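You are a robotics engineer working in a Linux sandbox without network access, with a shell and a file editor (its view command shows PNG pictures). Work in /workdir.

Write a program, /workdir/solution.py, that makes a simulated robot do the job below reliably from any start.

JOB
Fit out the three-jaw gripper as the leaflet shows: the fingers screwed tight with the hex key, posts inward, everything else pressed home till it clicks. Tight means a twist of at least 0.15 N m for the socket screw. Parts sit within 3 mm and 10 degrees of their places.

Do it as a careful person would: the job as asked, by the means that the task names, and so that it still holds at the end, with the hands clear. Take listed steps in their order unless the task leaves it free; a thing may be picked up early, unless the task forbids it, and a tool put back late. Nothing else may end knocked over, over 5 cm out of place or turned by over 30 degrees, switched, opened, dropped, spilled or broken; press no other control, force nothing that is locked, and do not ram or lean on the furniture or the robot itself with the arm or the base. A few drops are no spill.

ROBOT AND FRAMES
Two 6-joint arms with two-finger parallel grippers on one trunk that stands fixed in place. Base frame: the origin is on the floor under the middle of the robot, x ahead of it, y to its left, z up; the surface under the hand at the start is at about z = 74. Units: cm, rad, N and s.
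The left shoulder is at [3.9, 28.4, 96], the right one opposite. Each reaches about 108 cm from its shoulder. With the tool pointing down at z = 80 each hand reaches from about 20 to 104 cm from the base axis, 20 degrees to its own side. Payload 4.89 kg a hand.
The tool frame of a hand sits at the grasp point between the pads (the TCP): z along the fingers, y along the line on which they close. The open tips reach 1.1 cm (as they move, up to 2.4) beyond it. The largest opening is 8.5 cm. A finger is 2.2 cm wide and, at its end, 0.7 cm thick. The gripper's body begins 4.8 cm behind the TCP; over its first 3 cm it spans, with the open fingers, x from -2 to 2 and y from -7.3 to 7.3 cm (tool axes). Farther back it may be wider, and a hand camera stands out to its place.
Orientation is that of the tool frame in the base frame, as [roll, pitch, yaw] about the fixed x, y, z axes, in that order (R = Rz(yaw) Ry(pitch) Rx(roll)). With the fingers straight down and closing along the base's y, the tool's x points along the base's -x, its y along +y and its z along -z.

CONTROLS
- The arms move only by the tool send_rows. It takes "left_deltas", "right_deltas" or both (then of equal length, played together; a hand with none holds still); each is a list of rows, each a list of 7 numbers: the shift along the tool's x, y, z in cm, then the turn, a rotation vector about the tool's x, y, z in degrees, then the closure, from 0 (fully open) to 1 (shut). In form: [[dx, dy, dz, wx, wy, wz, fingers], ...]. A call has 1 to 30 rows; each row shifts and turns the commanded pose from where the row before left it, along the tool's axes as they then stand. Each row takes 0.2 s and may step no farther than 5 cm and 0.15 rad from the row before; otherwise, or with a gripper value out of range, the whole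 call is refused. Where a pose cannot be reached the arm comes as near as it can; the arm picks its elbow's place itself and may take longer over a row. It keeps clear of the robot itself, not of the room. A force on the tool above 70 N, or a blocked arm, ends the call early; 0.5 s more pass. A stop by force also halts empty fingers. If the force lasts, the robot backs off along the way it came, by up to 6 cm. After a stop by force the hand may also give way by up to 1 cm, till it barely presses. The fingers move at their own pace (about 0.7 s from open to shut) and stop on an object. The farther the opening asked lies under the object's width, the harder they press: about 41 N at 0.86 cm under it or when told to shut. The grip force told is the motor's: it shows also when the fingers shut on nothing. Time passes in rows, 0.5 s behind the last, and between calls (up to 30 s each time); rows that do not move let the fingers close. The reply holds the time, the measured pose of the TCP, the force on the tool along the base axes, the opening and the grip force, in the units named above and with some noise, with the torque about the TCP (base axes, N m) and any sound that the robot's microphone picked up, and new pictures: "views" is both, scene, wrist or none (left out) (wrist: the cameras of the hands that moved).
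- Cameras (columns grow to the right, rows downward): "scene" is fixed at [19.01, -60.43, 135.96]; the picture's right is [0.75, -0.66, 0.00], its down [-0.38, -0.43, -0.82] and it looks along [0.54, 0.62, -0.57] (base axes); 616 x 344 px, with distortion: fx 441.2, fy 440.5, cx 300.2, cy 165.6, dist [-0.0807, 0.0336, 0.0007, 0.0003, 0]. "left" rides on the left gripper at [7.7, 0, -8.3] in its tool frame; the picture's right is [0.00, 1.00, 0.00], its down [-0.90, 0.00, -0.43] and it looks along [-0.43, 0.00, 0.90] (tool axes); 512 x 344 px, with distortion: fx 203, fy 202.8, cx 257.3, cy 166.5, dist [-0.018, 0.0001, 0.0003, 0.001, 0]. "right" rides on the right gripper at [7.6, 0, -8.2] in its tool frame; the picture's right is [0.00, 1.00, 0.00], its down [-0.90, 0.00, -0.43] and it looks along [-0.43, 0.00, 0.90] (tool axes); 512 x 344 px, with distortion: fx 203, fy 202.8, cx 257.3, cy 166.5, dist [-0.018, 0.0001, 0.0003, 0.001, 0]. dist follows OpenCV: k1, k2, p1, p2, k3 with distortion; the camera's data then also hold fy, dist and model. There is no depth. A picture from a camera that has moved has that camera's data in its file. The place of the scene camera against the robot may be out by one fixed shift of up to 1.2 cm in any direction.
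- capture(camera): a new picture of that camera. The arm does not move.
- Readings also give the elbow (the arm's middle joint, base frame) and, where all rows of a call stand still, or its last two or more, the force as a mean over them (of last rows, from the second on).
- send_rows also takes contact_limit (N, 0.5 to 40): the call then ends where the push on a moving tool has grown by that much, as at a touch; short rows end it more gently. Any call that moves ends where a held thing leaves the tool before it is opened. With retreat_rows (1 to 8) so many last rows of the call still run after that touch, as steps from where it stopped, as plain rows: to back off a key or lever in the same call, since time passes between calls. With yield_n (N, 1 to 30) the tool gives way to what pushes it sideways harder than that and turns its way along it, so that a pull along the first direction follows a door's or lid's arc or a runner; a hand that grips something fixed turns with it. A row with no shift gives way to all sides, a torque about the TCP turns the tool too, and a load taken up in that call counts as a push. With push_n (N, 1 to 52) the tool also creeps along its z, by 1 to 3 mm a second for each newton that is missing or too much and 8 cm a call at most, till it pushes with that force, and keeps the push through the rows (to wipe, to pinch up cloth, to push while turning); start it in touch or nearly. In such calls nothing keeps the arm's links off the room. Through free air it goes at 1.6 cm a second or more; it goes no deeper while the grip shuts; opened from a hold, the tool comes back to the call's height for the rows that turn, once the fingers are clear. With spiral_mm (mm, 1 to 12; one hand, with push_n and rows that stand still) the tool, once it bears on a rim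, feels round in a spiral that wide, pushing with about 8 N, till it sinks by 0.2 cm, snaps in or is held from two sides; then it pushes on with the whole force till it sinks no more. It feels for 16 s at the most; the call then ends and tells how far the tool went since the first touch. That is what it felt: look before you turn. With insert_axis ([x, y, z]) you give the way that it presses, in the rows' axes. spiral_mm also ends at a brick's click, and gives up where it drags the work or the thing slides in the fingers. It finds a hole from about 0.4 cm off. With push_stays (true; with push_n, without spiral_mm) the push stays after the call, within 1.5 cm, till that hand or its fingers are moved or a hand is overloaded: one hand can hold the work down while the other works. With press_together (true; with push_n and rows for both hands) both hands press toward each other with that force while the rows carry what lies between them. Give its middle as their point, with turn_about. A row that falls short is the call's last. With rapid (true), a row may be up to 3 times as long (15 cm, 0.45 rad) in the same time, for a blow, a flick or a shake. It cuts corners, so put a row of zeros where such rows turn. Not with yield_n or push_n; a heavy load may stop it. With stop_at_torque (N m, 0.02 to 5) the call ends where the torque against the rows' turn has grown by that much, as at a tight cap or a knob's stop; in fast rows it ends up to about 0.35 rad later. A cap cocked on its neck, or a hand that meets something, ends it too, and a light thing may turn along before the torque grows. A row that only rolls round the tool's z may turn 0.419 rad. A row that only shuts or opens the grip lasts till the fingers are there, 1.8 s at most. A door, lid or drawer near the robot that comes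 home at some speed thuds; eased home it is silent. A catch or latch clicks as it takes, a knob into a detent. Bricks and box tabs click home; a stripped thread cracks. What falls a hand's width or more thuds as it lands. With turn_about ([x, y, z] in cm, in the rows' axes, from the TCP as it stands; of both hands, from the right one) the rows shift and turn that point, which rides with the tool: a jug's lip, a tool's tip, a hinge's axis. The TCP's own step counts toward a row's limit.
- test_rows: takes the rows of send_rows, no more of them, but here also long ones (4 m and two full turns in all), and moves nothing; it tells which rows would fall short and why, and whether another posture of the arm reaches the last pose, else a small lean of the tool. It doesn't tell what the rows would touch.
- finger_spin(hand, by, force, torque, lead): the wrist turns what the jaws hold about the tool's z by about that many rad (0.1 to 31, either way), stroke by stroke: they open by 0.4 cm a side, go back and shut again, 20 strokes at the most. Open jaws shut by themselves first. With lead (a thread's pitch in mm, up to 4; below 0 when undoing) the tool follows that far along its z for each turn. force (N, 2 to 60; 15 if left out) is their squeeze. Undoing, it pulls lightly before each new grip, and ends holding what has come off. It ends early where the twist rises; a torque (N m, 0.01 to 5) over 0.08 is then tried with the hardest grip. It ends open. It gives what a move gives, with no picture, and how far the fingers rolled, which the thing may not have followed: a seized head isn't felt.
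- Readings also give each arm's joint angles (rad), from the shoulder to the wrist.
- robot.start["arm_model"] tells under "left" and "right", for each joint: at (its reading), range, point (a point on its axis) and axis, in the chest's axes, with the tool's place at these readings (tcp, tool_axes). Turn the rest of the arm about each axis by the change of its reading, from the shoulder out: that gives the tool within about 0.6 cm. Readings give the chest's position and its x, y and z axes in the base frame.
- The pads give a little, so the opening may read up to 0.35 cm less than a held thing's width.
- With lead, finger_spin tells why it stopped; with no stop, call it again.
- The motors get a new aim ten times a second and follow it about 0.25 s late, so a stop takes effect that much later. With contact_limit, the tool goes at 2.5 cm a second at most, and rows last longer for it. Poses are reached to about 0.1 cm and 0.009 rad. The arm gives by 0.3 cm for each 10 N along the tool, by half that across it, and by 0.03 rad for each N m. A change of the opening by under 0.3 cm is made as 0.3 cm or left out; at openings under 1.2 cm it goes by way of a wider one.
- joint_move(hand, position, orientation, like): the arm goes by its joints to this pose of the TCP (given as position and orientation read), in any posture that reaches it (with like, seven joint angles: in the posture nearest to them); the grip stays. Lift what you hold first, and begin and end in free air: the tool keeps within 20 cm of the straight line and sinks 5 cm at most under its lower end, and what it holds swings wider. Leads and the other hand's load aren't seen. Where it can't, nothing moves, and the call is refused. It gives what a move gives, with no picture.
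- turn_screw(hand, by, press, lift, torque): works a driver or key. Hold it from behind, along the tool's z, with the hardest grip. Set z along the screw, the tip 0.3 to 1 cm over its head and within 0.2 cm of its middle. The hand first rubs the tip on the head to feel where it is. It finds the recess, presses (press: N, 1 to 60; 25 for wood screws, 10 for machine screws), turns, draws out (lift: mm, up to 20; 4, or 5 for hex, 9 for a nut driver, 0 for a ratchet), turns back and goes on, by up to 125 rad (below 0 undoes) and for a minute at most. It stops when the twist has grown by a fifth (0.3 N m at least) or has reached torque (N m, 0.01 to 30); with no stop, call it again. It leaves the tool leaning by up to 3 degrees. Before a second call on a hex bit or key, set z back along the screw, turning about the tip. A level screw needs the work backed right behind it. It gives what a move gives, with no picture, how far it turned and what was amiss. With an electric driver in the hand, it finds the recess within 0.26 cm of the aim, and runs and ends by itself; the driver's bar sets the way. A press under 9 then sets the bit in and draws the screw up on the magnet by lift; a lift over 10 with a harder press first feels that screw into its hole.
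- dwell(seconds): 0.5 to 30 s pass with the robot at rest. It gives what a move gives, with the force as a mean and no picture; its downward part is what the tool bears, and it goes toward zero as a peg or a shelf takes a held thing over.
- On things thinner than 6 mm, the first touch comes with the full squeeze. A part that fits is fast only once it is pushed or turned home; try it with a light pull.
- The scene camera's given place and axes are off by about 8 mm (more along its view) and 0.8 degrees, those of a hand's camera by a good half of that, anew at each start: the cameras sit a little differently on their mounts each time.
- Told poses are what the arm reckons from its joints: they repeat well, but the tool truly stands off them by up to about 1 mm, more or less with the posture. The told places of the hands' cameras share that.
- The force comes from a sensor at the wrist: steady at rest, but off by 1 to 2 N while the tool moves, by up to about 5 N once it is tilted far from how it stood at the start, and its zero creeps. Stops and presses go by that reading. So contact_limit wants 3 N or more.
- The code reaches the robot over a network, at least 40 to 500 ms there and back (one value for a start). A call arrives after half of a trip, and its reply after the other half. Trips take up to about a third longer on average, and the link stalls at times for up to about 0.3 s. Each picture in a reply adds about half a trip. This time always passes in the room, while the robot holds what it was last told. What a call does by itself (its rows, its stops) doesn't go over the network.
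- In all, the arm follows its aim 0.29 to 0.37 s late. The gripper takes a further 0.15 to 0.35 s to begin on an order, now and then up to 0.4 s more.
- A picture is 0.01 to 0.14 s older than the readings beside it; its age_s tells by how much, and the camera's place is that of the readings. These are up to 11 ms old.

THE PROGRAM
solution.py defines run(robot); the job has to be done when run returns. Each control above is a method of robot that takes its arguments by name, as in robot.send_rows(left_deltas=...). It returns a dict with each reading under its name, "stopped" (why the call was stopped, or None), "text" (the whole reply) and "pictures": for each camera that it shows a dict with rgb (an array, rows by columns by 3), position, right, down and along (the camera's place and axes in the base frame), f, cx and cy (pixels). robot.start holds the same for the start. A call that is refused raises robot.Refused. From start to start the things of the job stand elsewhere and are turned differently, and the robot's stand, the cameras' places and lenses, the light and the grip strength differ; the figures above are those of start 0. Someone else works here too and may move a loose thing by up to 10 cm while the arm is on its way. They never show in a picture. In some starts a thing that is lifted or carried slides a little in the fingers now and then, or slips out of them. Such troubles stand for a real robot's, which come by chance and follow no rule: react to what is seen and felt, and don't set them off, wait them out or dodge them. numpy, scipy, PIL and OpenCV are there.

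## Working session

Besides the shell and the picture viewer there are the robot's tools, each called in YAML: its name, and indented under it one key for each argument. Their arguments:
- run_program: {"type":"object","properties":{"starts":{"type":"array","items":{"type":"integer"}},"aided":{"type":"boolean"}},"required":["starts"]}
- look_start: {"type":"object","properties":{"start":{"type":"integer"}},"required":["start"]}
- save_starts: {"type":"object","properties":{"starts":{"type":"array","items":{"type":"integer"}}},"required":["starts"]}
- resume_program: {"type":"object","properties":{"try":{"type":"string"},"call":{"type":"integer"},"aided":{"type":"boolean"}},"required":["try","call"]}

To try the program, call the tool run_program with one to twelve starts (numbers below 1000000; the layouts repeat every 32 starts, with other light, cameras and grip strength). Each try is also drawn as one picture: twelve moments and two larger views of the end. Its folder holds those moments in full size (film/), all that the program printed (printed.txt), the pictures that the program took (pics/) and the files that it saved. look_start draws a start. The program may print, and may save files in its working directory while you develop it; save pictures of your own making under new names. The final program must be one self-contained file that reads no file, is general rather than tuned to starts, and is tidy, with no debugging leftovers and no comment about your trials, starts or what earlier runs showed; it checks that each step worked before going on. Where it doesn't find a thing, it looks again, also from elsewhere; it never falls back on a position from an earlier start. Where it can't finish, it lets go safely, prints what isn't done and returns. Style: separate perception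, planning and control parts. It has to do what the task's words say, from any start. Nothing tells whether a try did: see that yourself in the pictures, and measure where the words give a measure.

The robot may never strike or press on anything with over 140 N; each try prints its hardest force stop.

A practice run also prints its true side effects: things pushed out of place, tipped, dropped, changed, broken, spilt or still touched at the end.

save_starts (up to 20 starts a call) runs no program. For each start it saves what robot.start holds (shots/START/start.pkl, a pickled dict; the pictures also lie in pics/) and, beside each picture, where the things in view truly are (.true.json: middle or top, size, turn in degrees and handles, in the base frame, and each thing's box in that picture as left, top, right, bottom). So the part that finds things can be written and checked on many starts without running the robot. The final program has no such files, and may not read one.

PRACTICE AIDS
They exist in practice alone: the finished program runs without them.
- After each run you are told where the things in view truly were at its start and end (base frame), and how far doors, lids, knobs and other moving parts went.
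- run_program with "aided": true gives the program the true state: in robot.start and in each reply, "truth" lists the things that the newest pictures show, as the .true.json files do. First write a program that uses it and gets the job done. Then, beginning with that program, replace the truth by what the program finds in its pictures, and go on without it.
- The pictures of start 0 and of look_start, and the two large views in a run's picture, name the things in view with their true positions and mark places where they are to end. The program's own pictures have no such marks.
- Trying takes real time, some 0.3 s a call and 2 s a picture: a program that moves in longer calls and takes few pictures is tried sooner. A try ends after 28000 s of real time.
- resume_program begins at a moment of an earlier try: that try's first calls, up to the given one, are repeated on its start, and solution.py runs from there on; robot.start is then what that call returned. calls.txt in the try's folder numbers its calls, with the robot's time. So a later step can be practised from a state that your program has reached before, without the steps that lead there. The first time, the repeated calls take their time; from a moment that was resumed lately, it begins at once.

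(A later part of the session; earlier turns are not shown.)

```bash
cd /workdir && cat src/b_see.py
```

```text
# ======================================================================
# Perception
# ======================================================================

class View:
    """A hand camera's picture, with the tool pose at which it was taken."""

    def __init__(self, picture, hand, tool_pose, mount, gap):
        self.hand, self.tool, self.mount, self.gap = hand, tool_pose, mount, gap
        self.rgb = picture["rgb"].astype(np.float32)
        self.focal = vec(picture["f"], picture.get("fy", picture["f"]))
        self.centre = vec(picture["cx"], picture["cy"])
        self.dist = vec(*picture.get("dist", [0] * 5))
        self.shape = self.rgb.shape[:2]

    @property
    def camera(self):
        return self.tool @ self.mount

    def project(self, points, camera=None):
        c = (camera or self.camera).local(points)
        depth = np.maximum(c[..., 2], 0.3)
        x, y = c[..., 0] / depth, c[..., 1] / depth
        r2 = np.minimum(x * x + y * y, 4)
        k1, k2, p1, p2 = self.dist[:4]
        k = 1 + k1 * r2 + k2 * r2 * r2
        x_, y_ = np.clip(x, -2, 2), np.clip(y, -2, 2)
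        return np.stack([x * k + 2 * p1 * x_ * y_ + p2 * (r2 + 2 * x_ * x_),
                         y * k + 2 * p2 * x_ * y_ + p1 * (r2 + 2 * y_ * y_)], -1) * self.focal + self.centre

    def on_plane(self, pixels, z):
        """Where the rays through these pixels meet a level plane."""
        xy = (np.asarray(pixels, float) - self.centre) / self.focal
        ideal = xy
        for _ in range(2):
            r2 = (ideal ** 2).sum(-1, keepdims=True)
            ideal = xy / (1 + self.dist[0] * r2 + self.dist[1] * r2 * r2)
        camera = self.camera
        rays = np.concatenate([ideal, np.ones_like(ideal[..., :1])], -1) @ camera.R.T
        return camera.p + rays * ((z - camera.p[2]) / np.minimum(rays[..., 2], -1e-3))[..., None]

    def ground(self):
        return self.on_plane(np.stack(np.indices(self.shape)[::-1], -1), TABLE)

    def cover(self, solids, grow=0):
        """The pixels that these solids cover."""
        mask = np.zeros(self.shape, np.uint8)
        camera = self.camera
        for solid in solids:
            points = solid.corners()
            if camera.local(points)[:, 2].min() < 1:
                points = solid.skin(solid.half.max() / 4)
                points = points[camera.local(points)[:, 2] > 0.5]
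            if len(points) > 2:
                hull = cv2.convexHull(np.round(self.project(points) * 16).astype(np.int32))
                cv2.fillConvexPoly(mask, hull, 1, shift=4)
        if grow:
            mask = cv2.dilate(mask, cv2.getStructuringElement(cv2.MORPH_ELLIPSE, (2 * grow + 1,) * 2))
        return mask > 0

    def own_hand(self, grow=4):
        return self.cover(placed(hand_solids(self.gap)[:-1], self.tool), grow)

    def colour(self, blur):
        """Brightness, warmth (red over blue) and greenness, all as logarithms."""
        r, g, b = np.moveaxis(np.log(cv2.GaussianBlur(self.rgb, (0, 0), blur) + 4), -1, 0)
        return np.dstack([(r + g + b) / 3, r - b, g - (r + b) / 2])


def sample(image, pixels, outside=0.0):
    """Bilinear samples of an image at (column, row) places."""
    flat = np.asarray(pixels, np.float32).reshape(-1, 2)
    count = len(flat)
    flat = np.pad(flat, ((0, -count % 1024), (0, 0))).reshape(-1, 1024, 2)
    values = cv2.remap(image.astype(np.float32), flat, None, cv2.INTER_LINEAR,
                       borderMode=cv2.BORDER_CONSTANT, borderValue=(outside,) * 4)
    return values.reshape(-1, *image.shape[2:])[:count].reshape(*pixels.shape[:-1], *image.shape[2:])


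def grid(xs, ys, z=0.0):
    return np.array([(x, y, z) for x in xs for y in ys], float)


def table_colour(colour, usable):
    """The commonest warm colour among the usable pixels."""
    pixels = colour[usable][::3]
    pixels = pixels[pixels[:, 1] > 0.12]
    if len(pixels) < 200:
        raise Failed("the table is not in view")
    mode = np.median(pixels, axis=0)
    for _ in range(4):
        distance = norm((pixels - mode) / vec(0.5, 0.1, 0.04))
        mode = np.median(pixels[distance <= np.median(distance)], axis=0)
    return mode


def find_fixture(views):
    """The fixture's rough pose, by its pattern of dark, steel and bare table."""
    around = grid(np.arange(-13, 10, 1.5), np.arange(-11, 31, 1.5))
    apart = clearance(FIXTURE, around)
    tops = lambda solids: np.vstack([p[p[:, 2] > p[:, 2].max() - 0.01] for p in (
        Solid(s.pose, s.half - vec(0.5, 0.5, 0), s.is_round).skin(1.3) for s in solids)])
    dark = tops([BODY, *TRAYS])
    pattern = [dark[clearance(CROWN, dark) > 0.8], tops([PORT_BLOCK, *JAW_BARS]),
               around[(apart > 1) & (apart < 3)]]
    evidence = []
    for view in views:
        colour, ground, free = view.colour(1.0), view.ground(), ~view.own_hand(12)
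        table = table_colour(colour, free & (np.abs(ground[..., 1]) < 45) & (norm(ground[..., :2]) < 100))
        light, warmth = colour[..., 0] - table[0], colour[..., 1] / table[1]
        grey = np.clip(3 - 4.5 * warmth, -1, 1)
        maps = [np.minimum(grey, np.clip(-4 * light, -1, 1)), np.minimum(grey, np.clip(4 * light + 1, -1, 1)), -grey]
        evidence.append([m * free for m in maps])

    def best_of(places, yaws):
        scores = np.zeros((len(yaws), len(places)))
        for row, yaw in zip(scores, yaws):
            for view, maps in zip(views, evidence):
                for points, image in zip(pattern, maps):
                    row += sample(image, view.project(places[:, None] + points @ turn(UP, yaw).T)).mean(1)
        i, j = np.unravel_index(scores.argmax(), scores.shape)
        return Pose(places[j], turn(UP, yaws[i]))

    pose = best_of(grid(np.arange(32, 92, 1.5), np.arange(-24, 24.1, 1.5), TABLE), [-12, 0, 12])
    near = np.arange(-2, 2.1, 0.4)
    return best_of(pose.p + grid(near, near), heading(pose.R[:, 0]) + np.arange(-8, 9, 2))


def fixture_edges():
    """Points on the fixture's sharpest edges, each with the way to the bright side of it."""
    def rim(centre, radius, count, bright_outside=True):
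        points = ring(radius, centre[2], count, centre)
        return points, unit(points - centre) * (1 if bright_outside else -1)

    def border(solid, spacing):
        points, inward = [], []
        for axis, sign in itertools.product((0, 1), (1, -1)):
            for along in np.arange(0.4 - solid.half[1 - axis], solid.half[1 - axis] - 0.3, spacing):
                q = solid.half * sign * np.eye(3)[axis] + along * np.eye(3)[1 - axis] + solid.half * UP
                points.append(solid.pose @ q)
                inward.append(-sign * solid.pose.R[:, axis])
        return np.array(points), np.array(inward)

    edges = [border(bar, 0.45) for bar in JAW_BARS] + [border(PORT_BLOCK, 0.55)]
    edges += [rim(UP * JAW_TOP, 1.4, 20, False), rim(UP * JAW_TOP, 0.85, 16)]
    for jaw in JAWS:
        edges += [rim(jaw @ vec(PIN_RADIUS, 0, JAW_TOP), 0.52, 12), rim(jaw @ vec(SCREW_RADIUS, 0, JAW_TOP), 0.38, 8)]
    return [np.vstack(column) for column in zip(*edges)]


def hidden(solids, points, eye):
    """Which points these solids hide from the eye."""
    steps = np.arange(0.4, 9, 0.4)[:, None, None]
    return clearance(solids, points + steps * unit(eye - points)).min(0) < -0.05


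def find_edges(view, image, points, across, reach):
    """Searches across each model edge for the steepest rise of the image; gives pixels, normals and rises."""
    pixels = view.project(points)
    along = unit(view.project(points + 0.02 * np.cross(across, UP)) - pixels)
    normal = np.c_[-along[:, 1], along[:, 0]]
    normal *= np.sign((normal * (view.project(points + 0.02 * across) - pixels)).sum(1))[:, None]
    offsets = np.arange(-reach - 0.75, reach + 0.76, 0.25)
    profile = sample(image, pixels[:, None] + offsets[:, None] * normal[:, None], np.nan)
    rise = np.nan_to_num(profile[:, 6:] - profile[:, :-6])
    peak, rows = np.clip(rise.argmax(1), 1, rise.shape[1] - 2), np.arange(len(rise))
    before, top, after = (rise[rows, peak + k] for k in (-1, 0, 1))
    between = np.clip(0.5 * (before - after) / np.minimum(before - 2 * top + after, -1e-6), -1, 1)
    found = pixels + (offsets[3:-3][peak] + 0.25 * between)[:, None] * normal
    return found, normal, np.where((top >= before) & (top >= after), top, 0)


def fit_edges(views, fixture):
    """Fits one hand's camera mount and the fixture's pose, as that hand reckons it, to its views.

    Gives the share of edges that fit, the fixture's pose and the mount."""
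    points, across = fixture_edges()
    mount = views[0].mount
    mount.p, mount.R = CAMERA_MOUNT.p, CAMERA_MOUNT.R
    greys = [cv2.GaussianBlur(view.rgb.mean(2), (0, 0), 0.6) for view in views]
    usable = []
    for view in views:
        world = fixture @ points
        blocked = sample(view.own_hand(14), view.project(world), 1) > 0
        usable.append(~blocked & ~hidden(placed(TOWER, fixture), world, view.camera.p))
    state, rough = np.zeros(11), fixture
    spread = vec(0.5, 0.5, 0.5, 0.3, 0.3, 0.3, 2, 2, 0.05, 3, 0.5)

    def poses(s):
        return CAMERA_MOUNT @ Pose(s[:3], turn(s[3:6])), rough @ Pose(s[6:9], turn(UP, s[9]))

    for reach, farthest in ((14, 22), (10, 22), (6, 22), (3, 22), (5, 60), (3.5, 60), (2.5, 60), (2, 60), (2, 60)):
        matches = []
        for view, grey, use in zip(views, greys, usable):
            found, normal, rise = find_edges(view, grey, fixture @ points[use], across[use] @ fixture.R.T, reach)
            good = (rise > 0.05 * np.median(grey)) & (norm(view.camera.p - fixture @ (UP * JAW_TOP)) < farthest)
            matches.append((points[use][good], found[good], normal[good]))

        def misfit(s):
            camera, frame = poses(s)
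            errors = [((view.project(frame @ model, view.tool @ camera) - found) * normal).sum(1) + s[10]
                      for view, (model, found, normal) in zip(views, matches)]
            return np.concatenate([*errors, np.tile(0.1 * s / spread, 4), np.tile(3 * s[8], 100)])

        state = least_squares(misfit, state, loss="cauchy", f_scale=max(0.35, reach / 6), max_nfev=8).x
        camera, fixture = poses(state)
        mount.p, mount.R = camera.p, camera.R
    fitting = np.abs(misfit(state)[:sum(len(model) for model, _, _ in matches)]) < 0.8
    return fitting.sum() / max(1, sum(use.sum() for use in usable)), fixture, camera


def calibrate(views, rough):
    """Corrects a hand's camera mount in place, trying all round the fixture's rough pose; gives the exact pose."""
    fits = [fit_edges(views, rough.shifted(shift)) for shift in [0, *ring(1, 0, 6)]]
    share, fixture, camera = max(fits, key=lambda fit: fit[0])
    if share < 0.65:
        raise Failed("the gripper's body was not made out")
    views[0].mount.p, views[0].mount.R = camera.p, camera.R
    return fixture


@dataclass(eq=False)
class Part:
    kind: Kind
    pose: Pose
    quality: float = 0.0    # how plainly it shows, up to about 0.6
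    posture: tuple = UPRIGHT
    looks: list = field(default_factory=list)
    aloft: bool = False     # whether it has fallen onto the gripper's body

    @property
    def solids(self):
        return placed(self.kind.solids + (KEY_STAND if self.kind is KEY else []), self.pose)

    @property
    def plain(self):
        return self.quality > (0.1 if self.kind in (PIN, SCREW) else 0.22)

    @property
    def certain(self):
        return self.quality > 0.2

    @property
    def usable(self):
        """Whether it rests in the posture from which it can be put to use."""
        return self.posture == self.kind.postures[0]

    @property
    def axis(self):
        return self.pose.R[:, 2]

    def reverse(self):
        """Takes the part to be the other way round."""
        if self.kind is KEY:
            self.pose = self.pose @ Pose(R=turn(UP, 180))
        else:
            self.pose, self.posture = self.pose @ Pose(R=turn(X, 180)), (180 - self.posture[0], 0)


def sharpness(ray):
    """How much a view from that far and that steep is worth; 1 from 25 cm straight above."""
    return (25 * np.maximum(ray[..., 2], 0) / (ray ** 2).sum(-1)) ** 3


def plan_view(views, images, points):
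    """The mean of what the views show at these points, and the weight behind it; NaN pixels do not count."""
    total, weight = np.zeros(points.shape[:-1]), np.zeros(points.shape[:-1])
    for view, image in zip(views, images):
        seen = sample(image, view.project(points), np.nan)
        w = np.isfinite(seen) * sharpness(view.camera.p - points)
        total += w * np.nan_to_num(seen)
        weight += w
    return total / (weight + 1e-6), weight


class Bench:
    """What stands fast: the fixture, the table's edges, the leaflet, and what has been mounted so far."""

    def __init__(self, fixtures, views):
        self.fixtures = fixtures
        self.frame = Pose(np.mean([f.p for f in fixtures.values()], axis=0), fixtures["left"].R)
        self.mounted, self.parts = [], []
        self.key = None             # the key as it last stood in its holder
        self.disturbed = False      # whether parts may have fallen into other postures
        self.aloft = False          # whether the top of the gripper's body stands in for the table
        bare, paper = [], []
        for view in views:
            colour, free = view.colour(1.0), ~view.own_hand() & ~view.cover(placed(FIXTURE, self.frame))
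            near = norm(self.frame.local(view.ground()) / vec(20, 45, 1)) < 1
            light, warmth, green = np.moveaxis(colour - table_colour(colour, free & near), -1, 0)
            bare.append(np.where(free, (np.abs(warmth) < 0.14) & (np.abs(green) < 0.05), np.nan))
            paper.append(np.where(free, (warmth < -0.15) & (light > 0.25), np.nan))
        self.front = -self.table_end(views, bare, -X, 15, np.arange(-35, 36, 2.0))
        self.back = self.table_end(views, bare, X, 10, np.r_[32:46:1.0, -46:-32:1.0], share=0.6)
        self.left = self.table_end(views, bare, Y, 35, np.arange(-10, 16, 1.0))
        self.right = -self.table_end(views, bare, -Y, 35, np.arange(-15, 11, 1.0))
        self.leaflet = self.find_leaflet(views, paper)

    def table_end(self, views, bare, way, start, across, share=0.5):
        """How far the bare table goes from the hub in one direction."""
        steps = np.arange(start, 80, 0.5)
        points = steps[:, None, None] * way + across[:, None] * np.cross(UP, way)
        seen = plan_view(views, bare, self.frame @ points)[0].mean(1)
        return steps[np.argmax(ndimage.maximum_filter1d(seen, 5, origin=-2) < share)]

    def find_leaflet(self, views, paper):
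        """The leaflet as a leaning slab on a foot, placed by the white rim along its lower edge."""
        def contrast(poses, inside, outside):
            points = np.array([pose @ np.vstack([inside, outside]) for pose in poses])
            seen = plan_view(views, paper, self.frame @ points)[0]
            return poses[np.argmax(seen[:, :len(inside)].mean(1) - seen[:, len(inside):].mean(1))]
< truncated lines 314-411 >
...er(placed(CROWN + TOP_BOLTS, frame), 1)
        else:
            plate = free & view.cover(lids, 2) & ~view.cover(placed(SOCKETS + TRAY_HOLES, frame), 1)
            plate &= ~ndimage.binary_dilation(view.cover(low) & ~view.cover(lids))
            bare = plate & ~view.cover(placed(BOLTS, frame), 1)

        off = np.abs(colour - usual)
        plain = table & (off[..., 1] < 0.16) & (off[..., 2] < 0.06)
        for _ in range(2):
            base = smooth_over(colour, plain, 2.2 * scale)
            off = np.abs(colour - base)
            plain = table & (off[..., 0] < 0.3) & (off[..., 1] < 0.09) & (off[..., 2] < 0.05)
        light, warmth, green = np.moveaxis(colour - np.where(table[..., None], base, usual), -1, 0)
        dark = np.maximum(ramp(light, -0.5, -1.3), ramp(warmth, -0.06, -0.22) * ramp(light, 0.2, -0.2))
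        pale = ramp(warmth, -0.04, -0.3) * ramp(light, -0.7, -0.35)
        if bare.sum() > 50:
            shade = self.plate_shade(colour[..., 0], bare & view.cover(lids), bench, scale)
            dark = np.where(plate, ramp(shade, -0.03, -0.6), dark)
            pale = np.where(plate, ramp(shade, 0.15, 0.7) * ramp(warmth, -0.12, -0.25), pale)
        tinted = np.maximum(ramp(warmth, -0.6, -0.9), ramp(np.abs(green), 0.1, 0.2))
        yellow = ramp(green, 0.1, 0.5)
        self.maps = {name: np.where(where, value, np.nan).astype(np.float32) for name, value, where in (
            ("black", dark * (1 - ramp(warmth, 0.15, 0.4)) * (1 - tinted), table | plate),
            ("steel", pale * (1 - tinted), table | bare),
            ("grey", ramp(warmth, -0.1, -0.35), table),
            ("blue", ramp(warmth, -0.45, -1.1), free),
            ("red", ramp(green, -0.05, -0.35), free),
            ("amber", ramp(warmth, 0.08, 0.6) * ramp(green, 0.0, 0.05), free),
            ("yellow", yellow * ramp(green - 0.3 * warmth, -0.02, 0.05), self.clear))}

    def plate_shade(self, light, plate, bench, scale):
        """Brightness against a bare dark surface, which darkens toward what rises from it."""
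        height, walls = (BODY_TOP, CROWN) if bench.aloft else (PLATE_TOP, TOWER[:2])
        points = bench.frame.local(self.view.on_plane(np.argwhere(plate)[:, ::-1], TABLE + height))
        shadow = np.zeros_like(light)
        shadow[plate] = np.exp(-np.maximum(clearance(walls, points), 0) / 1.2)
        plain, depth = plate, 0.0
        for _ in range(4):
            smooth = smooth_over(np.dstack([light, shadow]), plain, 2 * scale)
            a, b = light - smooth[..., 0], shadow - smooth[..., 1]
            depth = np.clip((a * b)[plain].sum() / ((b * b)[plain].sum() + 1), -1.5, 0)
            shade = a - depth * b
            plain = plate & (np.abs(shade) < max(0.12, np.quantile(np.abs(shade[plate]), 0.7)))
        return shade

    def hide(self, part):
        """Takes a part that is accounted for out of the maps."""
        covered = self.view.cover(part.solids, 2)
        for image in self.maps.values():
            image[covered] = np.nan


@cache
def appearance(kind, posture):
    """The pieces to draw. Of steel only upper faces and lying rods are pale; the rest mirrors the table."""
    pieces = []
    for solid, material in kind.pieces:
        top = solid.face(attitude(posture)[2]) if material == "steel" else None
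        level = solid.pose.p[2]
        pieces += [(solid, None, level), (top, material, level)] if top else [(solid, material, level)]
    return pieces


class Outline:
    """Scores poses of a part in one look, by how much more of its materials lies inside its outline than around it."""
    RIM = 0.45

    def __init__(self, look, kind, posture, near):
        self.look, self.camera = look, look.view.camera
        solids, materials, self.levels = zip(*appearance(kind, posture))
        corners = [solid.corners() for solid in solids]
        self.corners, self.splits = np.vstack(corners), np.cumsum([len(c) for c in corners])[:-1]
        names = sorted(set(filter(None, materials)))
        self.labels = [names.index(material) + 2 if material else 0 for material in materials]
        self.per_cm = look.view.focal[0] / max(self.camera.local(near)[2], 3)
        self.fine = int(np.clip(round(28 / self.per_cm), 1, 2 if kind is LOOSE_KEY else 4))
        self.per_cm *= self.fine

        reach = norm(self.corners).max() + (5 if kind is LOOSE_KEY else 2)
        pixels = look.view.project(near + reach * unit(np.array(list(itertools.product((-1, 0, 1), repeat=3)))))
        size = look.view.shape[::-1]
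        self.low = np.clip(np.floor(pixels.min(0)), 0, vec(*size) - 4).astype(int)
        high = np.clip(np.ceil(pixels.max(0)), self.low + 4, size).astype(int)
        maps = {name: look.maps[name][self.low[1]:high[1], self.low[0]:high[0]] for name in names}
        around = np.max([m for name, m in maps.items() if name != "black" or len(maps) == 1], axis=0)
        self.layers = [cv2.resize(np.dstack([np.nan_to_num(m), np.isfinite(m)]).astype(np.float32), None,
                                  fx=self.fine, fy=self.fine) for m in (around, *maps.values())]

    def measure(self, pose):
        """The score and the area that was seen, both in square cm."""
        pixels = (self.look.view.project(pose @ self.corners, self.camera) - self.low + 0.5) * self.fine - 0.5
        rim = max(1, round(self.RIM * self.per_cm))
        size = vec(*self.layers[0].shape[1::-1])
        low = np.clip(pixels.min(0) - rim - 1, 0, size - 1).astype(int)
        high = np.clip(pixels.max(0) + rim + 2, low + 1, size).astype(int)
        hulls = [cv2.convexHull(h) for h in np.split(np.round((pixels - low) * 16).astype(np.int32), self.splits)]
        image = np.zeros((high - low)[::-1], np.uint8)
        cv2.polylines(image, hulls, True, 1, 2 * rim, shift=4)
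        for i in np.argsort(-np.abs(vec(*self.levels) - pose.local(self.camera.p)[2]), kind="stable"):
            cv2.fillConvexPoly(image, hulls[i], self.labels[i], shift=4)
        sums = []
        for label, layer in enumerate(self.layers, 1):
            mask = (image == label).view(np.uint8)
            mean = cv2.mean(layer[low[1]:high[1], low[0]:high[0]], mask)[:2]
            sums.append(vec(*mean) * cv2.countNonZero(mask) / self.per_cm ** 2)
        around, (evidence, area) = sums[0], np.sum(sums[1:], axis=0)
        return evidence - area * (0.2 + (around[0] + 0.15) / (around[1] + 0.3)), area


def rate(part, looks):
    """A part's score over these looks; sets its quality."""
    outlines = [Outline(look, part.kind, part.posture, part.pose @ part.kind.centre()) for look in looks]
    score, area = np.sum([outline.measure(part.pose) for outline in outlines] + [(0, 1 + 4 * part.aloft)], axis=0)
    part.quality = score / area
    return score


def climb(score, start, steps, rounds):
    """Maximises a score by steps along each axis that are halved when none helps."""
    best, top = np.array(start, float), score(np.array(start, float))
    for halving in range(rounds):
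        for _ in range(8):
            before = top
            for move in np.diag(steps) / 2 ** halving:
                for sign in (1, -1):
                    value = score(best + sign * move)
                    if value > top:
                        best, top = best + sign * move, value
                        break
            if top == before:
                break
    return best, top


@cache
def underside(kind, posture):
    """Places along a part in this posture, how far it reaches below its middle there, and where it balances."""
    R = attitude(posture)
    points = np.vstack([solid.skin(0.1) for solid in kind.solids]) @ R.T
    points = points[np.argsort(points[:, 2])]
    lowest = points[np.unique(np.round(points[:, 0] / 0.15), return_index=True)[1]]
    return lowest[:, 0], -lowest[:, 2], (R @ kind.centre())[0]


def resting(kind, posture, bench, x, y, yaw, lift=0.0, tilt=0.0):
    """The pose in which a part comes to rest there; a tipped part's head points along yaw."""
    if posture == UPRIGHT:
        above = KEY_HEIGHT if kind is KEY else kind.half_length
        return Pose([x, y, bench.floor(vec(x, y, 0)) + above + lift], turn(UP, yaw))
    along, below, balance = underside(kind, posture)
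    props = bench.floor(vec(x, y, 0) + along[:, None] * towards(yaw)) + below
    slopes = np.linspace(-0.7, 0.7, 71)
    heights = (props - slopes[:, None] * along).max(1)
    i = np.argmin(heights + slopes * balance)
    tilt += np.degrees(np.arctan(slopes[i]))
    return Pose([x, y, heights[i] + lift], turn(UP, yaw) @ attitude((posture[0] - tilt, posture[1])))


def fit_posture(kind, posture, near, level, looks, bench):
    """The pose that fits the best of the looks best, for a part in one posture with this level of it near a point."""
    def start_at(yaw):
        return [*(near - level * turn(UP, yaw) @ attitude(posture)[:, 2])[:2], yaw]

    guess = resting(kind, posture, bench, *start_at(0))
    outlines = [Outline(look, kind, posture, vec(*near[:2], (guess @ kind.centre())[2])) for look in looks]
    worth = np.array([o.measure(guess)[1] * sharpness(o.camera.p - guess.p) for o in outlines])
    outlines = [outlines[i] for i in np.argsort(-worth)[:6] if worth[i] > 0.1 * worth.max()]
    may_lean = posture[0] == 90 and bench.near_fixture(near, 3)
    tower = placed(TOWER[:2], bench.frame)
    spine = np.linspace(0.6 if kind is SCREW else -1, 1, 5)[:, None] * UP * kind.half_length  # a shank may slip under

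    def score(state, count=6):
        pose = resting(kind, posture, bench, *state)
        value = sum(o.measure(pose)[0] for o in outlines[:count])
        if may_lean:
            value -= 10 * max(0, 0.25 - clearance(tower, pose @ spine).min())
        return value

    def rough(state):
        return score(state, 3)

    yaws = [0] if kind.is_round and posture[0] != 90 else range(0, 360, 20)
    states = [climb(rough, start, [0.4, 0.4, 12], 3)[0] for start in sorted(map(start_at, yaws), key=rough)[-2:]]
    if len(yaws) > 1:
        states.append(climb(rough, max(states, key=score) + vec(0, 0, 180), [0.4, 0.4, 12], 3)[0])
    state = climb(score, max(states, key=score), [0.12, 0.12, 3], 3)[0]
    if may_lean and len(outlines) > 2:
        state = climb(lambda s: score(s) - 0.1 * len(outlines) * (abs(s[3]) + abs(s[4]) / 40),
                      [*state, 0, 0], [0.16, 0.16, 4, 0.2, 8], 3)[0]
    return Part(kind, resting(kind, posture, bench, *state), 0.0, posture, [o.look for o in outlines], bench.aloft)


def likelihood(part):
    """A weight for a part's posture. The key's handle looks alike in all of them, so there the shaft decides."""
    if part.kind is LOOSE_KEY:
        views, images = [look.view for look in part.looks], [look.maps["black"] for look in part.looks]
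        return 0.6 + plan_view(views, images, part.pose @ np.linspace(KEY_TIP, UP, 12))[0].mean()
    return 1.0 if part.usable else 0.91 if part.kind is PAD else 0.95


def fit_part(kind, near, level, looks, bench):
    """The part of this kind near a point, in its usual posture unless several looks show another."""
    postures = kind.postures if bench.disturbed and len(looks) > 1 else kind.postures[:1]
    fits = [fit_posture(kind, posture, near, level, looks, bench) for posture in postures]
    looks = [look for look in looks if any(look in fit.looks for fit in fits)]
    return max(fits, key=lambda fit: rate(fit, looks) * likelihood(fit))


def find_bore(pad):
    """Puts a pad the right way round, by the dark middle that its open end shows."""
    reversed_ = 0.0
    for look, end in itertools.product(pad.looks, (1, -1)):
        z = end * PAD.half_length
        ray = look.view.camera.p - pad.pose @ (z * UP)
        red = np.where(look.clear, look.view.rgb[..., 0] + 4, np.nan)
        rim, middle = (sample(red, look.view.project(pad.pose @ ring(r, z, 12)), np.nan).mean() for r in (0.7, 0.2))
        facing = max(end * unit(ray) @ pad.axis - 0.2, 0) * sharpness(ray)
        reversed_ += end * facing * np.nan_to_num(np.log(rim / middle) - 0.15)
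    if reversed_ > 0:
        pad.reverse()


def spots(material, height, looks, bench, count):
    """The places where the looks together show most of a material."""
    xs, ys = np.arange(bench.front - OVERHANG, bench.back, 0.25), np.arange(bench.right, bench.left, 0.25)
    points = bench.frame @ grid(xs, ys).reshape(len(xs), len(ys), 3)
    points[..., 2] = bench.floor(points) + height
    seen, weight = plan_view([look.view for look in looks], [look.maps[material] for look in looks], points)
    seen = ndimage.gaussian_filter(seen * weight / (weight + 0.15), 2.2)
    found = []
    while len(found) < count and seen.max() > 0.06:
        peak = points[np.unravel_index(seen.argmax(), seen.shape)]
        blob = (norm(points - peak) < 3) & (seen > 0.5 * seen.max())
        pieces = ndimage.label(blob)[0]
        blob = pieces == pieces.flat[seen.argmax()]
        found.append(np.average(points[blob], axis=0, weights=seen[blob]))
        seen[ndimage.binary_dilation(blob, iterations=3)] = 0
    return found


def find_parts(looks, bench, wanted):
    """Finds up to the wanted number of each kind, the plainest kinds first; each find hides its pixels."""
    parts = []
    for material, heights in (("yellow", {KEY: 10, LOOSE_KEY: 1.5}), ("grey", {HOLDER: 4}), ("blue", {BLUE: 0.9}),
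                              ("red", {RED: 0.9}), ("amber", {PAD: 1.2, PUSHER: 1.2}), ("steel", {FINGER: 1.3}),
                              ("steel", {PIN: 0.6}), ("black", {SCREW: 0.55})):
        count = sum(wanted.get(kind, 0) for kind in heights) + 4
        fits = [fit_part(kind, near, kind.centre(material)[2], looks, bench) for kind, height in heights.items()
                if wanted.get(kind) for near in spots(material, height, looks, bench, count)]
        for part in sorted(fits, key=lambda part: -part.quality * likelihood(part)):
            rate(part, part.looks)
            if part.plain and sum(p.kind is part.kind for p in parts) < wanted[part.kind]:
                parts.append(part)
                if part.kind is PAD and bench.disturbed:
                    find_bore(part)
                for look in looks:
                    look.hide(part)
    return parts


def find_key_tip(view, length):
    """The tip of the held key in the tool frame, given how far it reaches; None if it does not show.

    Against the bare table the shaft is a dark stub beyond the handle."""
    xs, ys = np.arange(-1.5, 2.2, 0.02), np.arange(-1.6, 1.6, 0.02)
    red = sample(view.rgb[..., 0], view.project(view.tool @ grid(xs, ys, length).reshape(len(xs), len(ys), 3)))
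    dark = np.clip(1 - red / np.median(red[xs > 1.5]), 0, 1)
    depth = ndimage.gaussian_filter(dark, 3)[:, np.abs(ys) < 0.8].max(1)
    if depth.max() < 0.45:
        return None
    end = np.flatnonzero(depth > depth.max() / 2)[-1]
    across = np.maximum(dark[max(end - 25, 0):end - 5].mean(0) - 0.25, 0)
    return vec(xs[end] - 0.2, np.average(ys, weights=across + 1e-6), length)
```

```bash
cd /workdir && cat src/a_base.py; cat t_crop.py; cat t_mos.py; ls runs/043_start252/pics | wc -l;  ls runs/043_start252/pics | head -120 | tr '\n' ' '
```

```text
"""Fits out the three-jaw gripper as its leaflet shows.

Lengths are in cm, angles in degrees, forces in N. The parts of this file:
geometry and models, perception, planning, control, and the job itself.
"""
import itertools
from contextlib import suppress
from copy import copy
from dataclasses import dataclass, field
from functools import cache

import cv2
import numpy as np
from scipy import ndimage
from scipy.optimize import least_squares
from scipy.spatial.transform import Rotation

# ======================================================================
# Geometry
# ======================================================================

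X, Y, UP = np.eye(3)
DOWN = np.diag([-1.0, 1.0, -1.0])
SIDE = {"left": 1, "right": -1}
OTHER = {"left": "right", "right": "left"}


class Failed(Exception):
    """A step that did not work."""


def first(choices):
    return next(filter(None, choices), None)


def vec(*values):
    return np.array(values, float)


def norm(v):
    return np.linalg.norm(v, axis=-1)


def unit(v):
    return v / (norm(v)[..., None] + 1e-12)


def wrap(angle):
    return (angle + 180) % 360 - 180


def turn(axis, angle=1.0):
    return Rotation.from_rotvec(np.radians(angle) * np.asarray(axis, float)).as_matrix()


def turn_vector(R):
    return np.degrees(Rotation.from_matrix(R).as_rotvec())


def swing(a, b):
    """The turn vector that takes one direction to another by the shortest way."""
    return unit(np.cross(a, b)) * np.degrees(np.arccos(np.clip(a @ b, -1, 1)))


def tilt_of(v):
    return np.degrees(np.arccos(np.clip(v[..., 2], -1, 1)))


def heading(v):
    return float(np.degrees(np.arctan2(v[1], v[0])))


def towards(angle):
    return turn(UP, angle)[:, 0]


def tool(yaw=0.0, pitch=0.0, roll=0.0):
    """Fingers down, the camera looking along yaw; pitch swings the fingers that way."""
    return turn(UP, yaw) @ turn(Y, -pitch) @ turn(X, roll) @ DOWN


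class Pose:
    def __init__(self, p=(0, 0, 0), R=None):
        self.p = np.array(p, float)
        self.R = np.eye(3) if R is None else R

    def __matmul__(self, other):
        if isinstance(other, Pose):
            return Pose(self.R @ other.p + self.p, self.R @ other.R)
        return np.asarray(other, float) @ self.R.T + self.p

    def inverse(self):
        return Pose(-self.p @ self.R, self.R.T)

    def local(self, points):
        return (points - self.p) @ self.R

    def shifted(self, shift):
        return Pose(self.p + shift, self.R)

    def ahead(self, distance):
        return self.shifted(self.R[:, 2] * distance)

    def at_height(self, z):
        return Pose([*self.p[:2], z], self.R)


def is_near(a, b, distance, angle):
    return norm(a.p - b.p) < distance and norm(turn_vector(a.R.T @ b.R)) < angle


def ring(radius, z, count, centre=(0, 0)):
    a = np.arange(count) * 2 * np.pi / count
    return np.c_[centre[0] + radius * np.cos(a), centre[1] + radius * np.sin(a), np.full(count, z)]


class Solid:
    """A box, or a cylinder about its own z."""

    def __init__(self, pose, half, is_round=False):
        self.pose, self.half, self.is_round = pose, np.array(half, float), is_round

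    def placed(self, pose):
        return Solid(pose @ self.pose, self.half, self.is_round)

    def distance(self, points):
        q = np.abs(self.pose.local(points))
        if self.is_round:
            d = np.stack([np.hypot(q[..., 0], q[..., 1]), q[..., 2]], -1) - self.half[1:]
        else:
            d = q - self.half
        return norm(np.maximum(d, 0)) + np.minimum(d.max(-1), 0)

    def face(self, way):
        """The flat face that looks most nearly this way; None if that is a cylinder's round side."""
        local = way @ self.pose.R
        axis = np.eye(3)[np.abs(local).argmax()]
        if self.is_round and not axis[2]:
            return None
        return Solid(self.pose @ Pose(axis * self.half * np.sign(local)), self.half * (1 - axis), self.is_round)

    def corners(self):
        if self.is_round:
            return self.pose @ (np.vstack([ring(1, -1, 24), ring(1, 1, 24)]) * self.half)
        return self.pose @ (np.array(list(itertools.product((-1, 1), repeat=3))) * self.half)

    def skin(self, spacing):
        """Points all over the surface."""
        ticks = [np.linspace(-1, 1, int(np.ceil(2 * h / spacing)) + 1) for h in self.half]
        q = np.stack(np.meshgrid(*ticks), -1).reshape(-1, 3)
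        q = q[np.abs(q).max(1) == 1]
        if self.is_round:
            q[:, :2] = unit(q[:, :2]) * np.abs(q[:, :2]).max(1, keepdims=True)
        return self.pose @ (q * self.half)


def box(x0, x1, y0, y1, z0, z1):
    low, high = vec(x0, y0, z0), vec(x1, y1, z1)
    return Solid(Pose((low + high) / 2), np.abs(high - low) / 2)


def rod(radius, z0, z1, x=0.0, y=0.0):
    return Solid(Pose([x, y, (z0 + z1) / 2]), [radius, radius, abs(z1 - z0) / 2], True)


def placed(solids, pose):
    return [s.placed(pose) for s in solids]


def clearance(solids, points):
    return np.min([s.distance(points) for s in solids], axis=0)


# ======================================================================
# Models: the fixture (origin on the table under its hub), the parts and the hand
# ======================================================================

TABLE = 74.0
JAWS = [Pose(R=turn(UP, angle)) for angle in (0, 120, 240)]
JAW_TOP, BODY_TOP, PORT_TOP, PLATE_TOP = 7.4, 6.0, 4.0, 0.8
PIN_RADIUS, SCREW_RADIUS = 4.5, 6.1
OPEN_PORT, SHUT_PORT = vec(-7.93, 2.4, PORT_TOP), vec(-7.93, -2.4, PORT_TOP)

PLATE = box(-10.5, 7.2, -8, 8, 0, PLATE_TOP)
TRAYS = [box(-2.7, 5.7, 15.1, 27.9, 0, 1.6), box(-11.3, -7.7, 19.15, 28.35, 0, 1.3)]
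BODY = rod(6.2, 0, BODY_TOP)
PORT_BLOCK = box(-10.2, -6.2, -4.8, 4.8, 0, PORT_TOP)
JAW_BARS = [box(1.8, 7.2, -1.1, 1.1, BODY_TOP, JAW_TOP).placed(jaw) for jaw in JAWS]
CROWN = [rod(1.4, BODY_TOP, JAW_TOP), *JAW_BARS]
TOWER = [BODY, PORT_BLOCK, box(-6.3, -5, -2, 2, 0, 3.5), *CROWN]
NOOK = box(-6.2, -4.4, -4.6, 4.6, 0, 1.2)
BOLTS = [rod(0.6, 0, 1.2, x, y) for x in (-9.3, 6) for y in (-6.9, 6.9)]
BODY_LID = rod(5.65, BODY_TOP, BODY_TOP)
TOP_BOLTS = [rod(0.45, BODY_TOP, 6.1, -4.5).placed(jaw) for jaw in JAWS]
SOCKETS = [rod(0.25, 1.1, 1.2, *bolt.pose.p[:2]) for bolt in BOLTS]
FIXTURE = [PLATE, *TRAYS, *TOWER]

TRAY_HOLES = [rod(0.7, 1.5, 1.6, 1.5 + x, 21.5 + y) for x in (-2.2, 2.2) for y in (-4.2, 0, 4.2)] + [
    rod(0.7, 1.2, 1.3, -9.5, 23.75 + y) for y in (-2.76, 2.76)]


# A posture is how far a part's z is tipped from the vertical, and how the part is turned about that z.
UPRIGHT, LEANING, LYING, INVERTED = (0, 0), (1, 0), (90, 0), (180, 0)


def attitude(posture):
    return turn(Y, posture[0]) @ turn(UP, posture[1])


@dataclass(eq=False)
class Kind:
    """A part's shape about its middle, with z up as it is mounted."""
    name: str
    pieces: list            # (solid, material), stacked along z; a solid without thickness is a hole's mouth
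    postures: list          # the ways it comes to rest; it can be put to use from the first

    @property
    def lies(self):
        return self.postures[0] != UPRIGHT

    @property
    def solids(self):
        return [solid for solid, _ in self.pieces if solid.half[2] > 0]

    @property
    def is_round(self):
        return all(solid.is_round for solid in self.solids)

    @property
    def half_length(self):
        return max(s.pose.p[2] + s.half[2] for s in self.solids)

    def radius(self, z):
        return np.max([s.half[1] * (np.abs(z - s.pose.p[2]) <= s.half[2] + 1e-6) for s in self.solids], axis=0)

    def tipped(self, up):
        """How far it is from the posture in which it is of use, given the vertical in its own frame."""
        if self.lies and self.is_round:
            return np.abs(tilt_of(up) - 90)
        return tilt_of(np.abs(up) @ attitude(self.postures[0]).T if self.lies else up)

    def centre(self, material=None):
        """The centre of its volume, or of its pieces of one material."""
        solids = [solid for solid, made_of in self.pieces if material in (None, made_of)]
        volumes = [solid.half.prod() * (np.pi / 4 if solid.is_round else 1) for solid in solids]
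        return np.average([solid.pose.p for solid in solids], axis=0, weights=volumes)


def coupling(colour):
    return Kind(colour + " coupling", [(rod(0.5, -1.8, -0.6), "steel"), (rod(0.8, -0.6, 0.2), "steel"),
                                       (rod(0.8, 0.2, 1.8), colour)], [LYING, INVERTED, UPRIGHT])


POST, SCREW_HOLE, BAR_TOP = -1.7, 1.6, -1.15
BLUE, RED = coupling("blue"), coupling("red")
PUSHER = Kind("pusher", [(rod(0.8, -1.7, -0.5), "amber"), (rod(1.2, -0.5, 1.7), "amber")], [LYING, INVERTED, UPRIGHT])
PIN = Kind("pin", [(rod(0.5, -1.35, 1.35), "steel")], [LYING, UPRIGHT])
SCREW = Kind("screw", [(rod(0.39, -1.45, 0.65), "black"), (rod(0.65, 0.65, 1.45), "black")], [LYING, INVERTED])
PAD = Kind("pad", [(rod(0.9, -0.95, 0.95), "amber")], [UPRIGHT, LYING])
FINGER = Kind("finger", [(box(-2.6, 2.6, -1, 1, -2.3, BAR_TOP), "steel"),
                         (rod(0.5, BAR_TOP, BAR_TOP), "black"), (rod(0.42, BAR_TOP, BAR_TOP, SCREW_HOLE), "black"),
                         (rod(0.8, BAR_TOP, 1.1, POST), "steel"), (rod(0.5, 1.1, 2.3, POST), "steel")],
              [UPRIGHT, (90, 90), (90, -90), (90, 180), LEANING])
KEY = Kind("key", [(box(-3.15, 3.15, -0.95, 0.95, 3.4, 5), "yellow")], [UPRIGHT])
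LOOSE_KEY = Kind("loose key", [*KEY.pieces, (rod(0.35, -5, 3.4), "black")], [(90, 90), (70, 0), INVERTED])
HOLDER = Kind("key holder", [(box(-2.8, 2.8, -2.8, 2.8, -2.25, 2.25), "grey")], [UPRIGHT])
KEY_TIP, KEY_HEIGHT = vec(0, 0, -5), 5.5
KEY_STAND = [LOOSE_KEY.solids[1], HOLDER.solids[0].placed(Pose((HOLDER.half_length - KEY_HEIGHT) * UP))]

# Where the parts' middles come to be; a screw's place is where it rests before it is turned.
PLACES = {BLUE: [Pose(OPEN_PORT + 0.6 * UP)], RED: [Pose(SHUT_PORT + 0.6 * UP)], PUSHER: [Pose(7.9 * UP)],
          PIN: [jaw @ Pose([PIN_RADIUS, 0, 7.3]) for jaw in JAWS],
          FINGER: [jaw @ Pose([PIN_RADIUS, 0, 9.7]) for jaw in JAWS],
          SCREW: [jaw @ Pose([SCREW_RADIUS, 0, 8.7]) for jaw in JAWS],
          PAD: [jaw @ Pose([PIN_RADIUS + POST, 0, 11.6]) for jaw in JAWS]}

PEDESTAL = box(0, 18, -55, 55, 70, 80)      # the top of the robot's own stand, in the base frame
FULL_GAP = 8.5
CAMERA_MOUNT = Pose([7.65, 0, -8.25], turn(Y, -25.45) @ turn(UP, 90))


def tip_reach(gap):
    """How far the fingertips stand beyond the TCP."""
    return float(np.interp(gap, [0, 2, 3.4, 6, FULL_GAP], [2.4, 2.4, 2.32, 1.88, 1.1]))


def hand_solids(gap):
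    """Four finger pieces, then the linkages, the body and the camera, in the tool frame."""
    tip, face = tip_reach(gap), gap / 2
    fingers, links = [], []
    for s in (1, -1):
        fingers += [box(-1.1, 1.1, s * face, s * (face + 0.75), tip - 3.8, tip),
                    box(-1.1, 1.1, s * (face + 0.6), s * (face + 1.5), tip - 4, tip - 0.7)]
        links += [box(-1.8, 1.8, s * (face + 0.3), s * (face + 3.3), tip - 6.3, tip - 3.8),
                  box(-2, 2, s * 1.5, s * (6.5 + gap / 10), -10, -4.2)]
    return [*fingers, *links, box(-2, 2, -4, 4, -8, -4.8), rod(4.3, -18, -7.8),
            box(4, 11, -2.6, 2.6, -14.5, -7)]
import sys,cv2,glob,json,numpy as np
# t_crop.py dir x,y,z radius_cm pics...   crops round a 3D point
d=sys.argv[1]; P=np.array(eval(sys.argv[2]),float); r=float(sys.argv[3]); T=[]
for f in [f for n in sys.argv[4:] for f in sorted(glob.glob(f'{d}/pics/{n}*.png'))]:
    im=cv2.imread(f); j=json.load(open(f[:-4]+'.json')); v=P-j['position']
    c=np.array([v@j['right'],v@j['down'],v@j['along']]); u=c[:2]/c[2]*j['f']+[j['cx'],j['cy']]; s=150/(r*j['f']/c[2])
    o=cv2.warpAffine(im,np.array([[s,0,150-s*u[0]],[0,s,150-s*u[1]]]),(300,300),flags=cv2.INTER_CUBIC)
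    cv2.putText(o,f.split('/')[-1][:-4],(3,14),0,0.45,(0,255,255),1); T.append(o)
while len(T)%5: T.append(T[0]*0)
cv2.imwrite('o.png',np.vstack([np.hstack(T[i:i+5]) for i in range(0,len(T),5)]))
import sys,cv2,glob,json,numpy as np
d=sys.argv[1]; fs=[f for n in sys.argv[2:] for f in sorted(glob.glob(f'{d}/pics/{n}_*.png'))]
T=[]
for f in fs:
    im=cv2.resize(cv2.imread(f),(384,258)); j=json.load(open(f[:-4]+'.json'))
    cv2.putText(im,f.split('/')[-1][:-4]+' '+str(np.round(j['position']).astype(int).tolist()),(3,14),0,0.45,(0,255,255),1); T.append(im)
while len(T)%4: T.append(T[0]*0)
cv2.imwrite('o.png',np.vstack([np.hstack(T[i:i+4]) for i in range(0,len(T),4)]))
486
000_left.json 000_left.png 000_right.json 000_right.png 000_scene.json 000_scene.png 001_left.json 001_left.png 001_right.json 001_right.png 002_left.json 002_left.png 002_right.json 002_right.png 004_left.json 004_left.png 004_right.json 004_right.png 005_left.json 005_left.png 005_right.json 005_right.png 008_left.json 008_left.png 010_left.json 010_left.png 011_left.json 011_left.png 012_left.json 012_left.png 016_right.json 016_right.png 017_right.json 017_right.png 019_right.json 019_right.png 020_right.json 020_right.png 023_left.json 023_left.png 031_left.json 031_left.png 031_right.json 031_right.png 033_left.json 033_left.png 033_right.json 033_right.png 034_left.json 034_left.png 034_right.json 034_right.png 036_left.json 036_left.png 036_right.json 036_right.png 039_left.json 039_left.png 040_left.json 040_left.png 042_left.json 042_left.png 043_left.json 043_left.png 044_left.json 044_left.png 047_left.json 047_left.png 047_right.json 047_right.png 048_left.json 048_left.png 048_right.json 048_right.png 050_left.json 050_left.png 050_right.json 050_right.png 051_left.json 051_left.png 051_right.json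 051_right.png 054_left.json 054_left.png 055_left.json 055_left.png 056_left.json 056_left.png 058_left.json 058_left.png 059_left.json 059_left.png 062_left.json 062_left.png 062_right.json 062_right.png 063_left.json 063_left.png 063_right.json 063_right.png 064_left.json 064_left.png 064_right.json 064_right.png 066_left.json 066_left.png 066_right.json 066_right.png 068_left.json 068_left.png 069_left.json 069_left.png 071_left.json 071_left.png 072_left.json 072_left.png 073_left.json 073_left.png 102_left.json 102_left.png 
```

View /workdir/runs/043_start252/film.png

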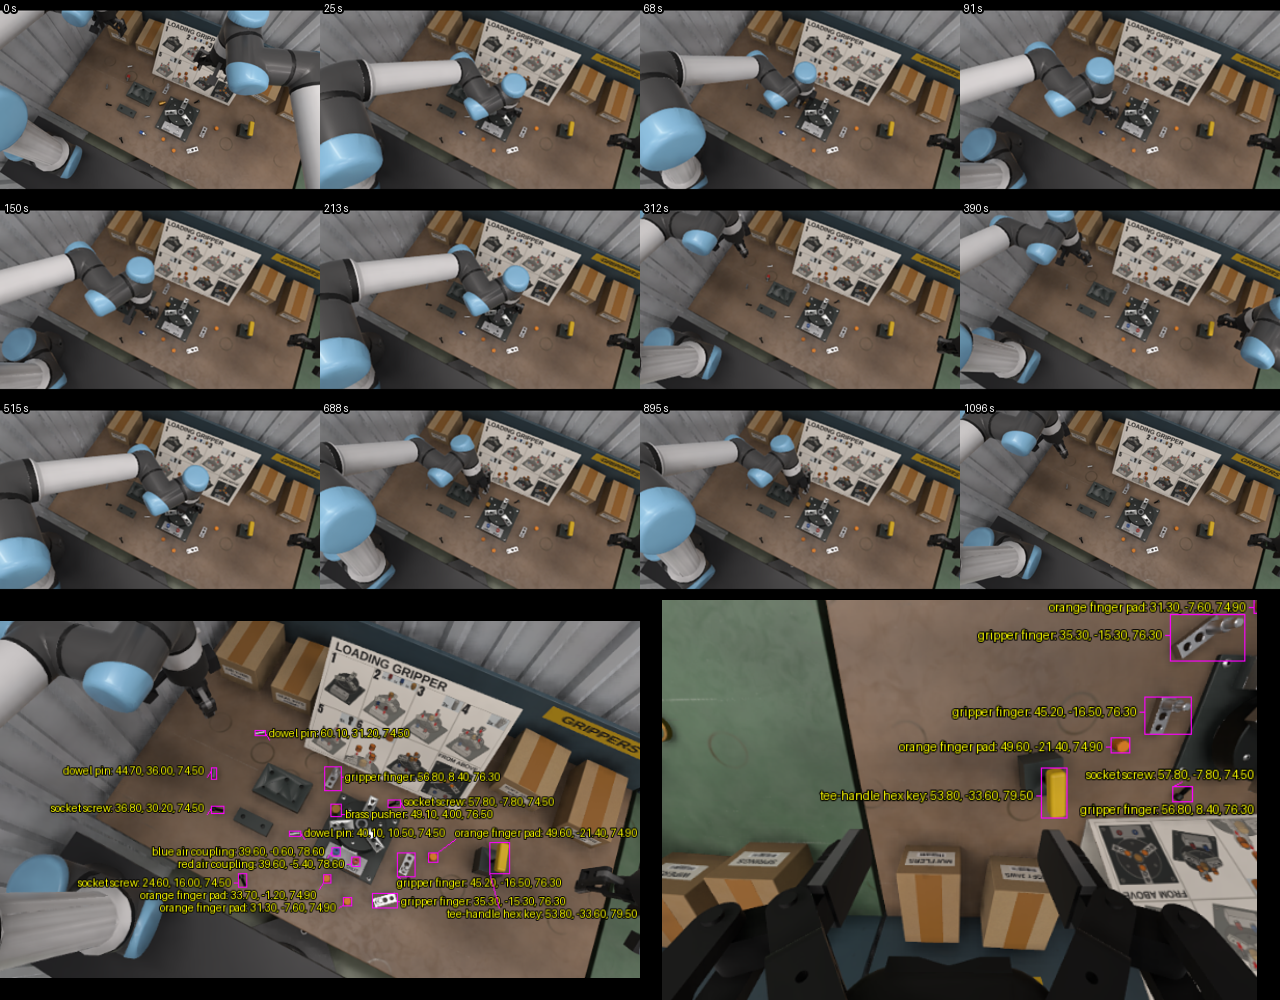

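```bash
cd /workdir && sed -n 20,175p runs/043_start252/calls.txt | cut -c1-110 | awk 'NR%1==0' | head -160 | cut -c1-70 | paste - - | column -t -s$'\t' | head -90; ls runs/043_start252/pics/*.png | sed 's/.*\///; s/.png//' | tr '\n' ' '
```

```text
000_left 000_right 000_scene 001_left 001_right 002_left 002_right 004_left 004_right 005_left 005_right 008_left 010_left 011_left 012_left 016_right 017_right 019_right 020_right 023_left 031_left 031_right 033_left 033_right 034_left 034_right 036_left 036_right 039_left 040_left 042_left 043_left 044_left 047_left 047_right 048_left 048_right 050_left 050_right 051_left 051_right 054_left 055_left 056_left 058_left 059_left 062_left 062_right 063_left 063_right 064_left 064_right 066_left 066_right 068_left 069_left 071_left 072_left 073_left 102_left 130_left 132_left 132_right 133_left 133_right 135_left 135_right 136_left 136_right 138_left 139_left 140_left 141_left 142_left 145_left 145_right 146_left 146_right 147_left 147_right 148_left 148_right 150_left 151_left 152_left 154_left 155_left 158_left 158_right 159_left 159_right 160_left 160_right 161_left 161_right 163_left 164_left 165_left 166_left 168_left 170_left 170_right 172_left 172_right 173_left 173_right 174_left 174_right 176_left 177_left 178_left 179_left 180_left 183_left 183_right 184_left 184_right 185_left 185_right 186_left 186_right 188_left 189_left 190_left 191_left 192_left 195_left 195_right 196_left 196_right 197_left 197_right 198_left 198_right 200_left 201_left 202_left 203_left 204_left 207_left 207_right 208_left 208_right 209_left 209_right 210_left 210_right 212_left 213_left 214_left 215_left 216_left 219_left 219_right 220_left 220_right 221_left 221_right 222_left 222_right 224_left 225_left 226_left 227_left 228_left 231_left 231_right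 232_left 232_right 233_left 233_right 234_left 234_right 236_left 237_left 238_left 239_left 240_left 243_left 243_right 244_left 244_right 245_left 245_right 246_left 246_right 248_left 249_left 250_left 251_left 252_left 255_left 255_right 256_left 256_right 257_left 257_right 258_left 258_right 260_left 261_left 262_left 263_left 264_left 267_left 267_right 268_left 268_right 269_left 269_right 270_left 270_right 272_left 273_left 274_left 275_left 276_left 278_left 278_right 280_left 280_right 281_left 281_right 282_left 282_right 284_left 285_left 286_left 287_left 288_left 290_left 290_right 291_left 291_right 292_left 292_right 294_left 294_right 296_left 297_left 298_left 299_left 300_left bash: column: command not found
```

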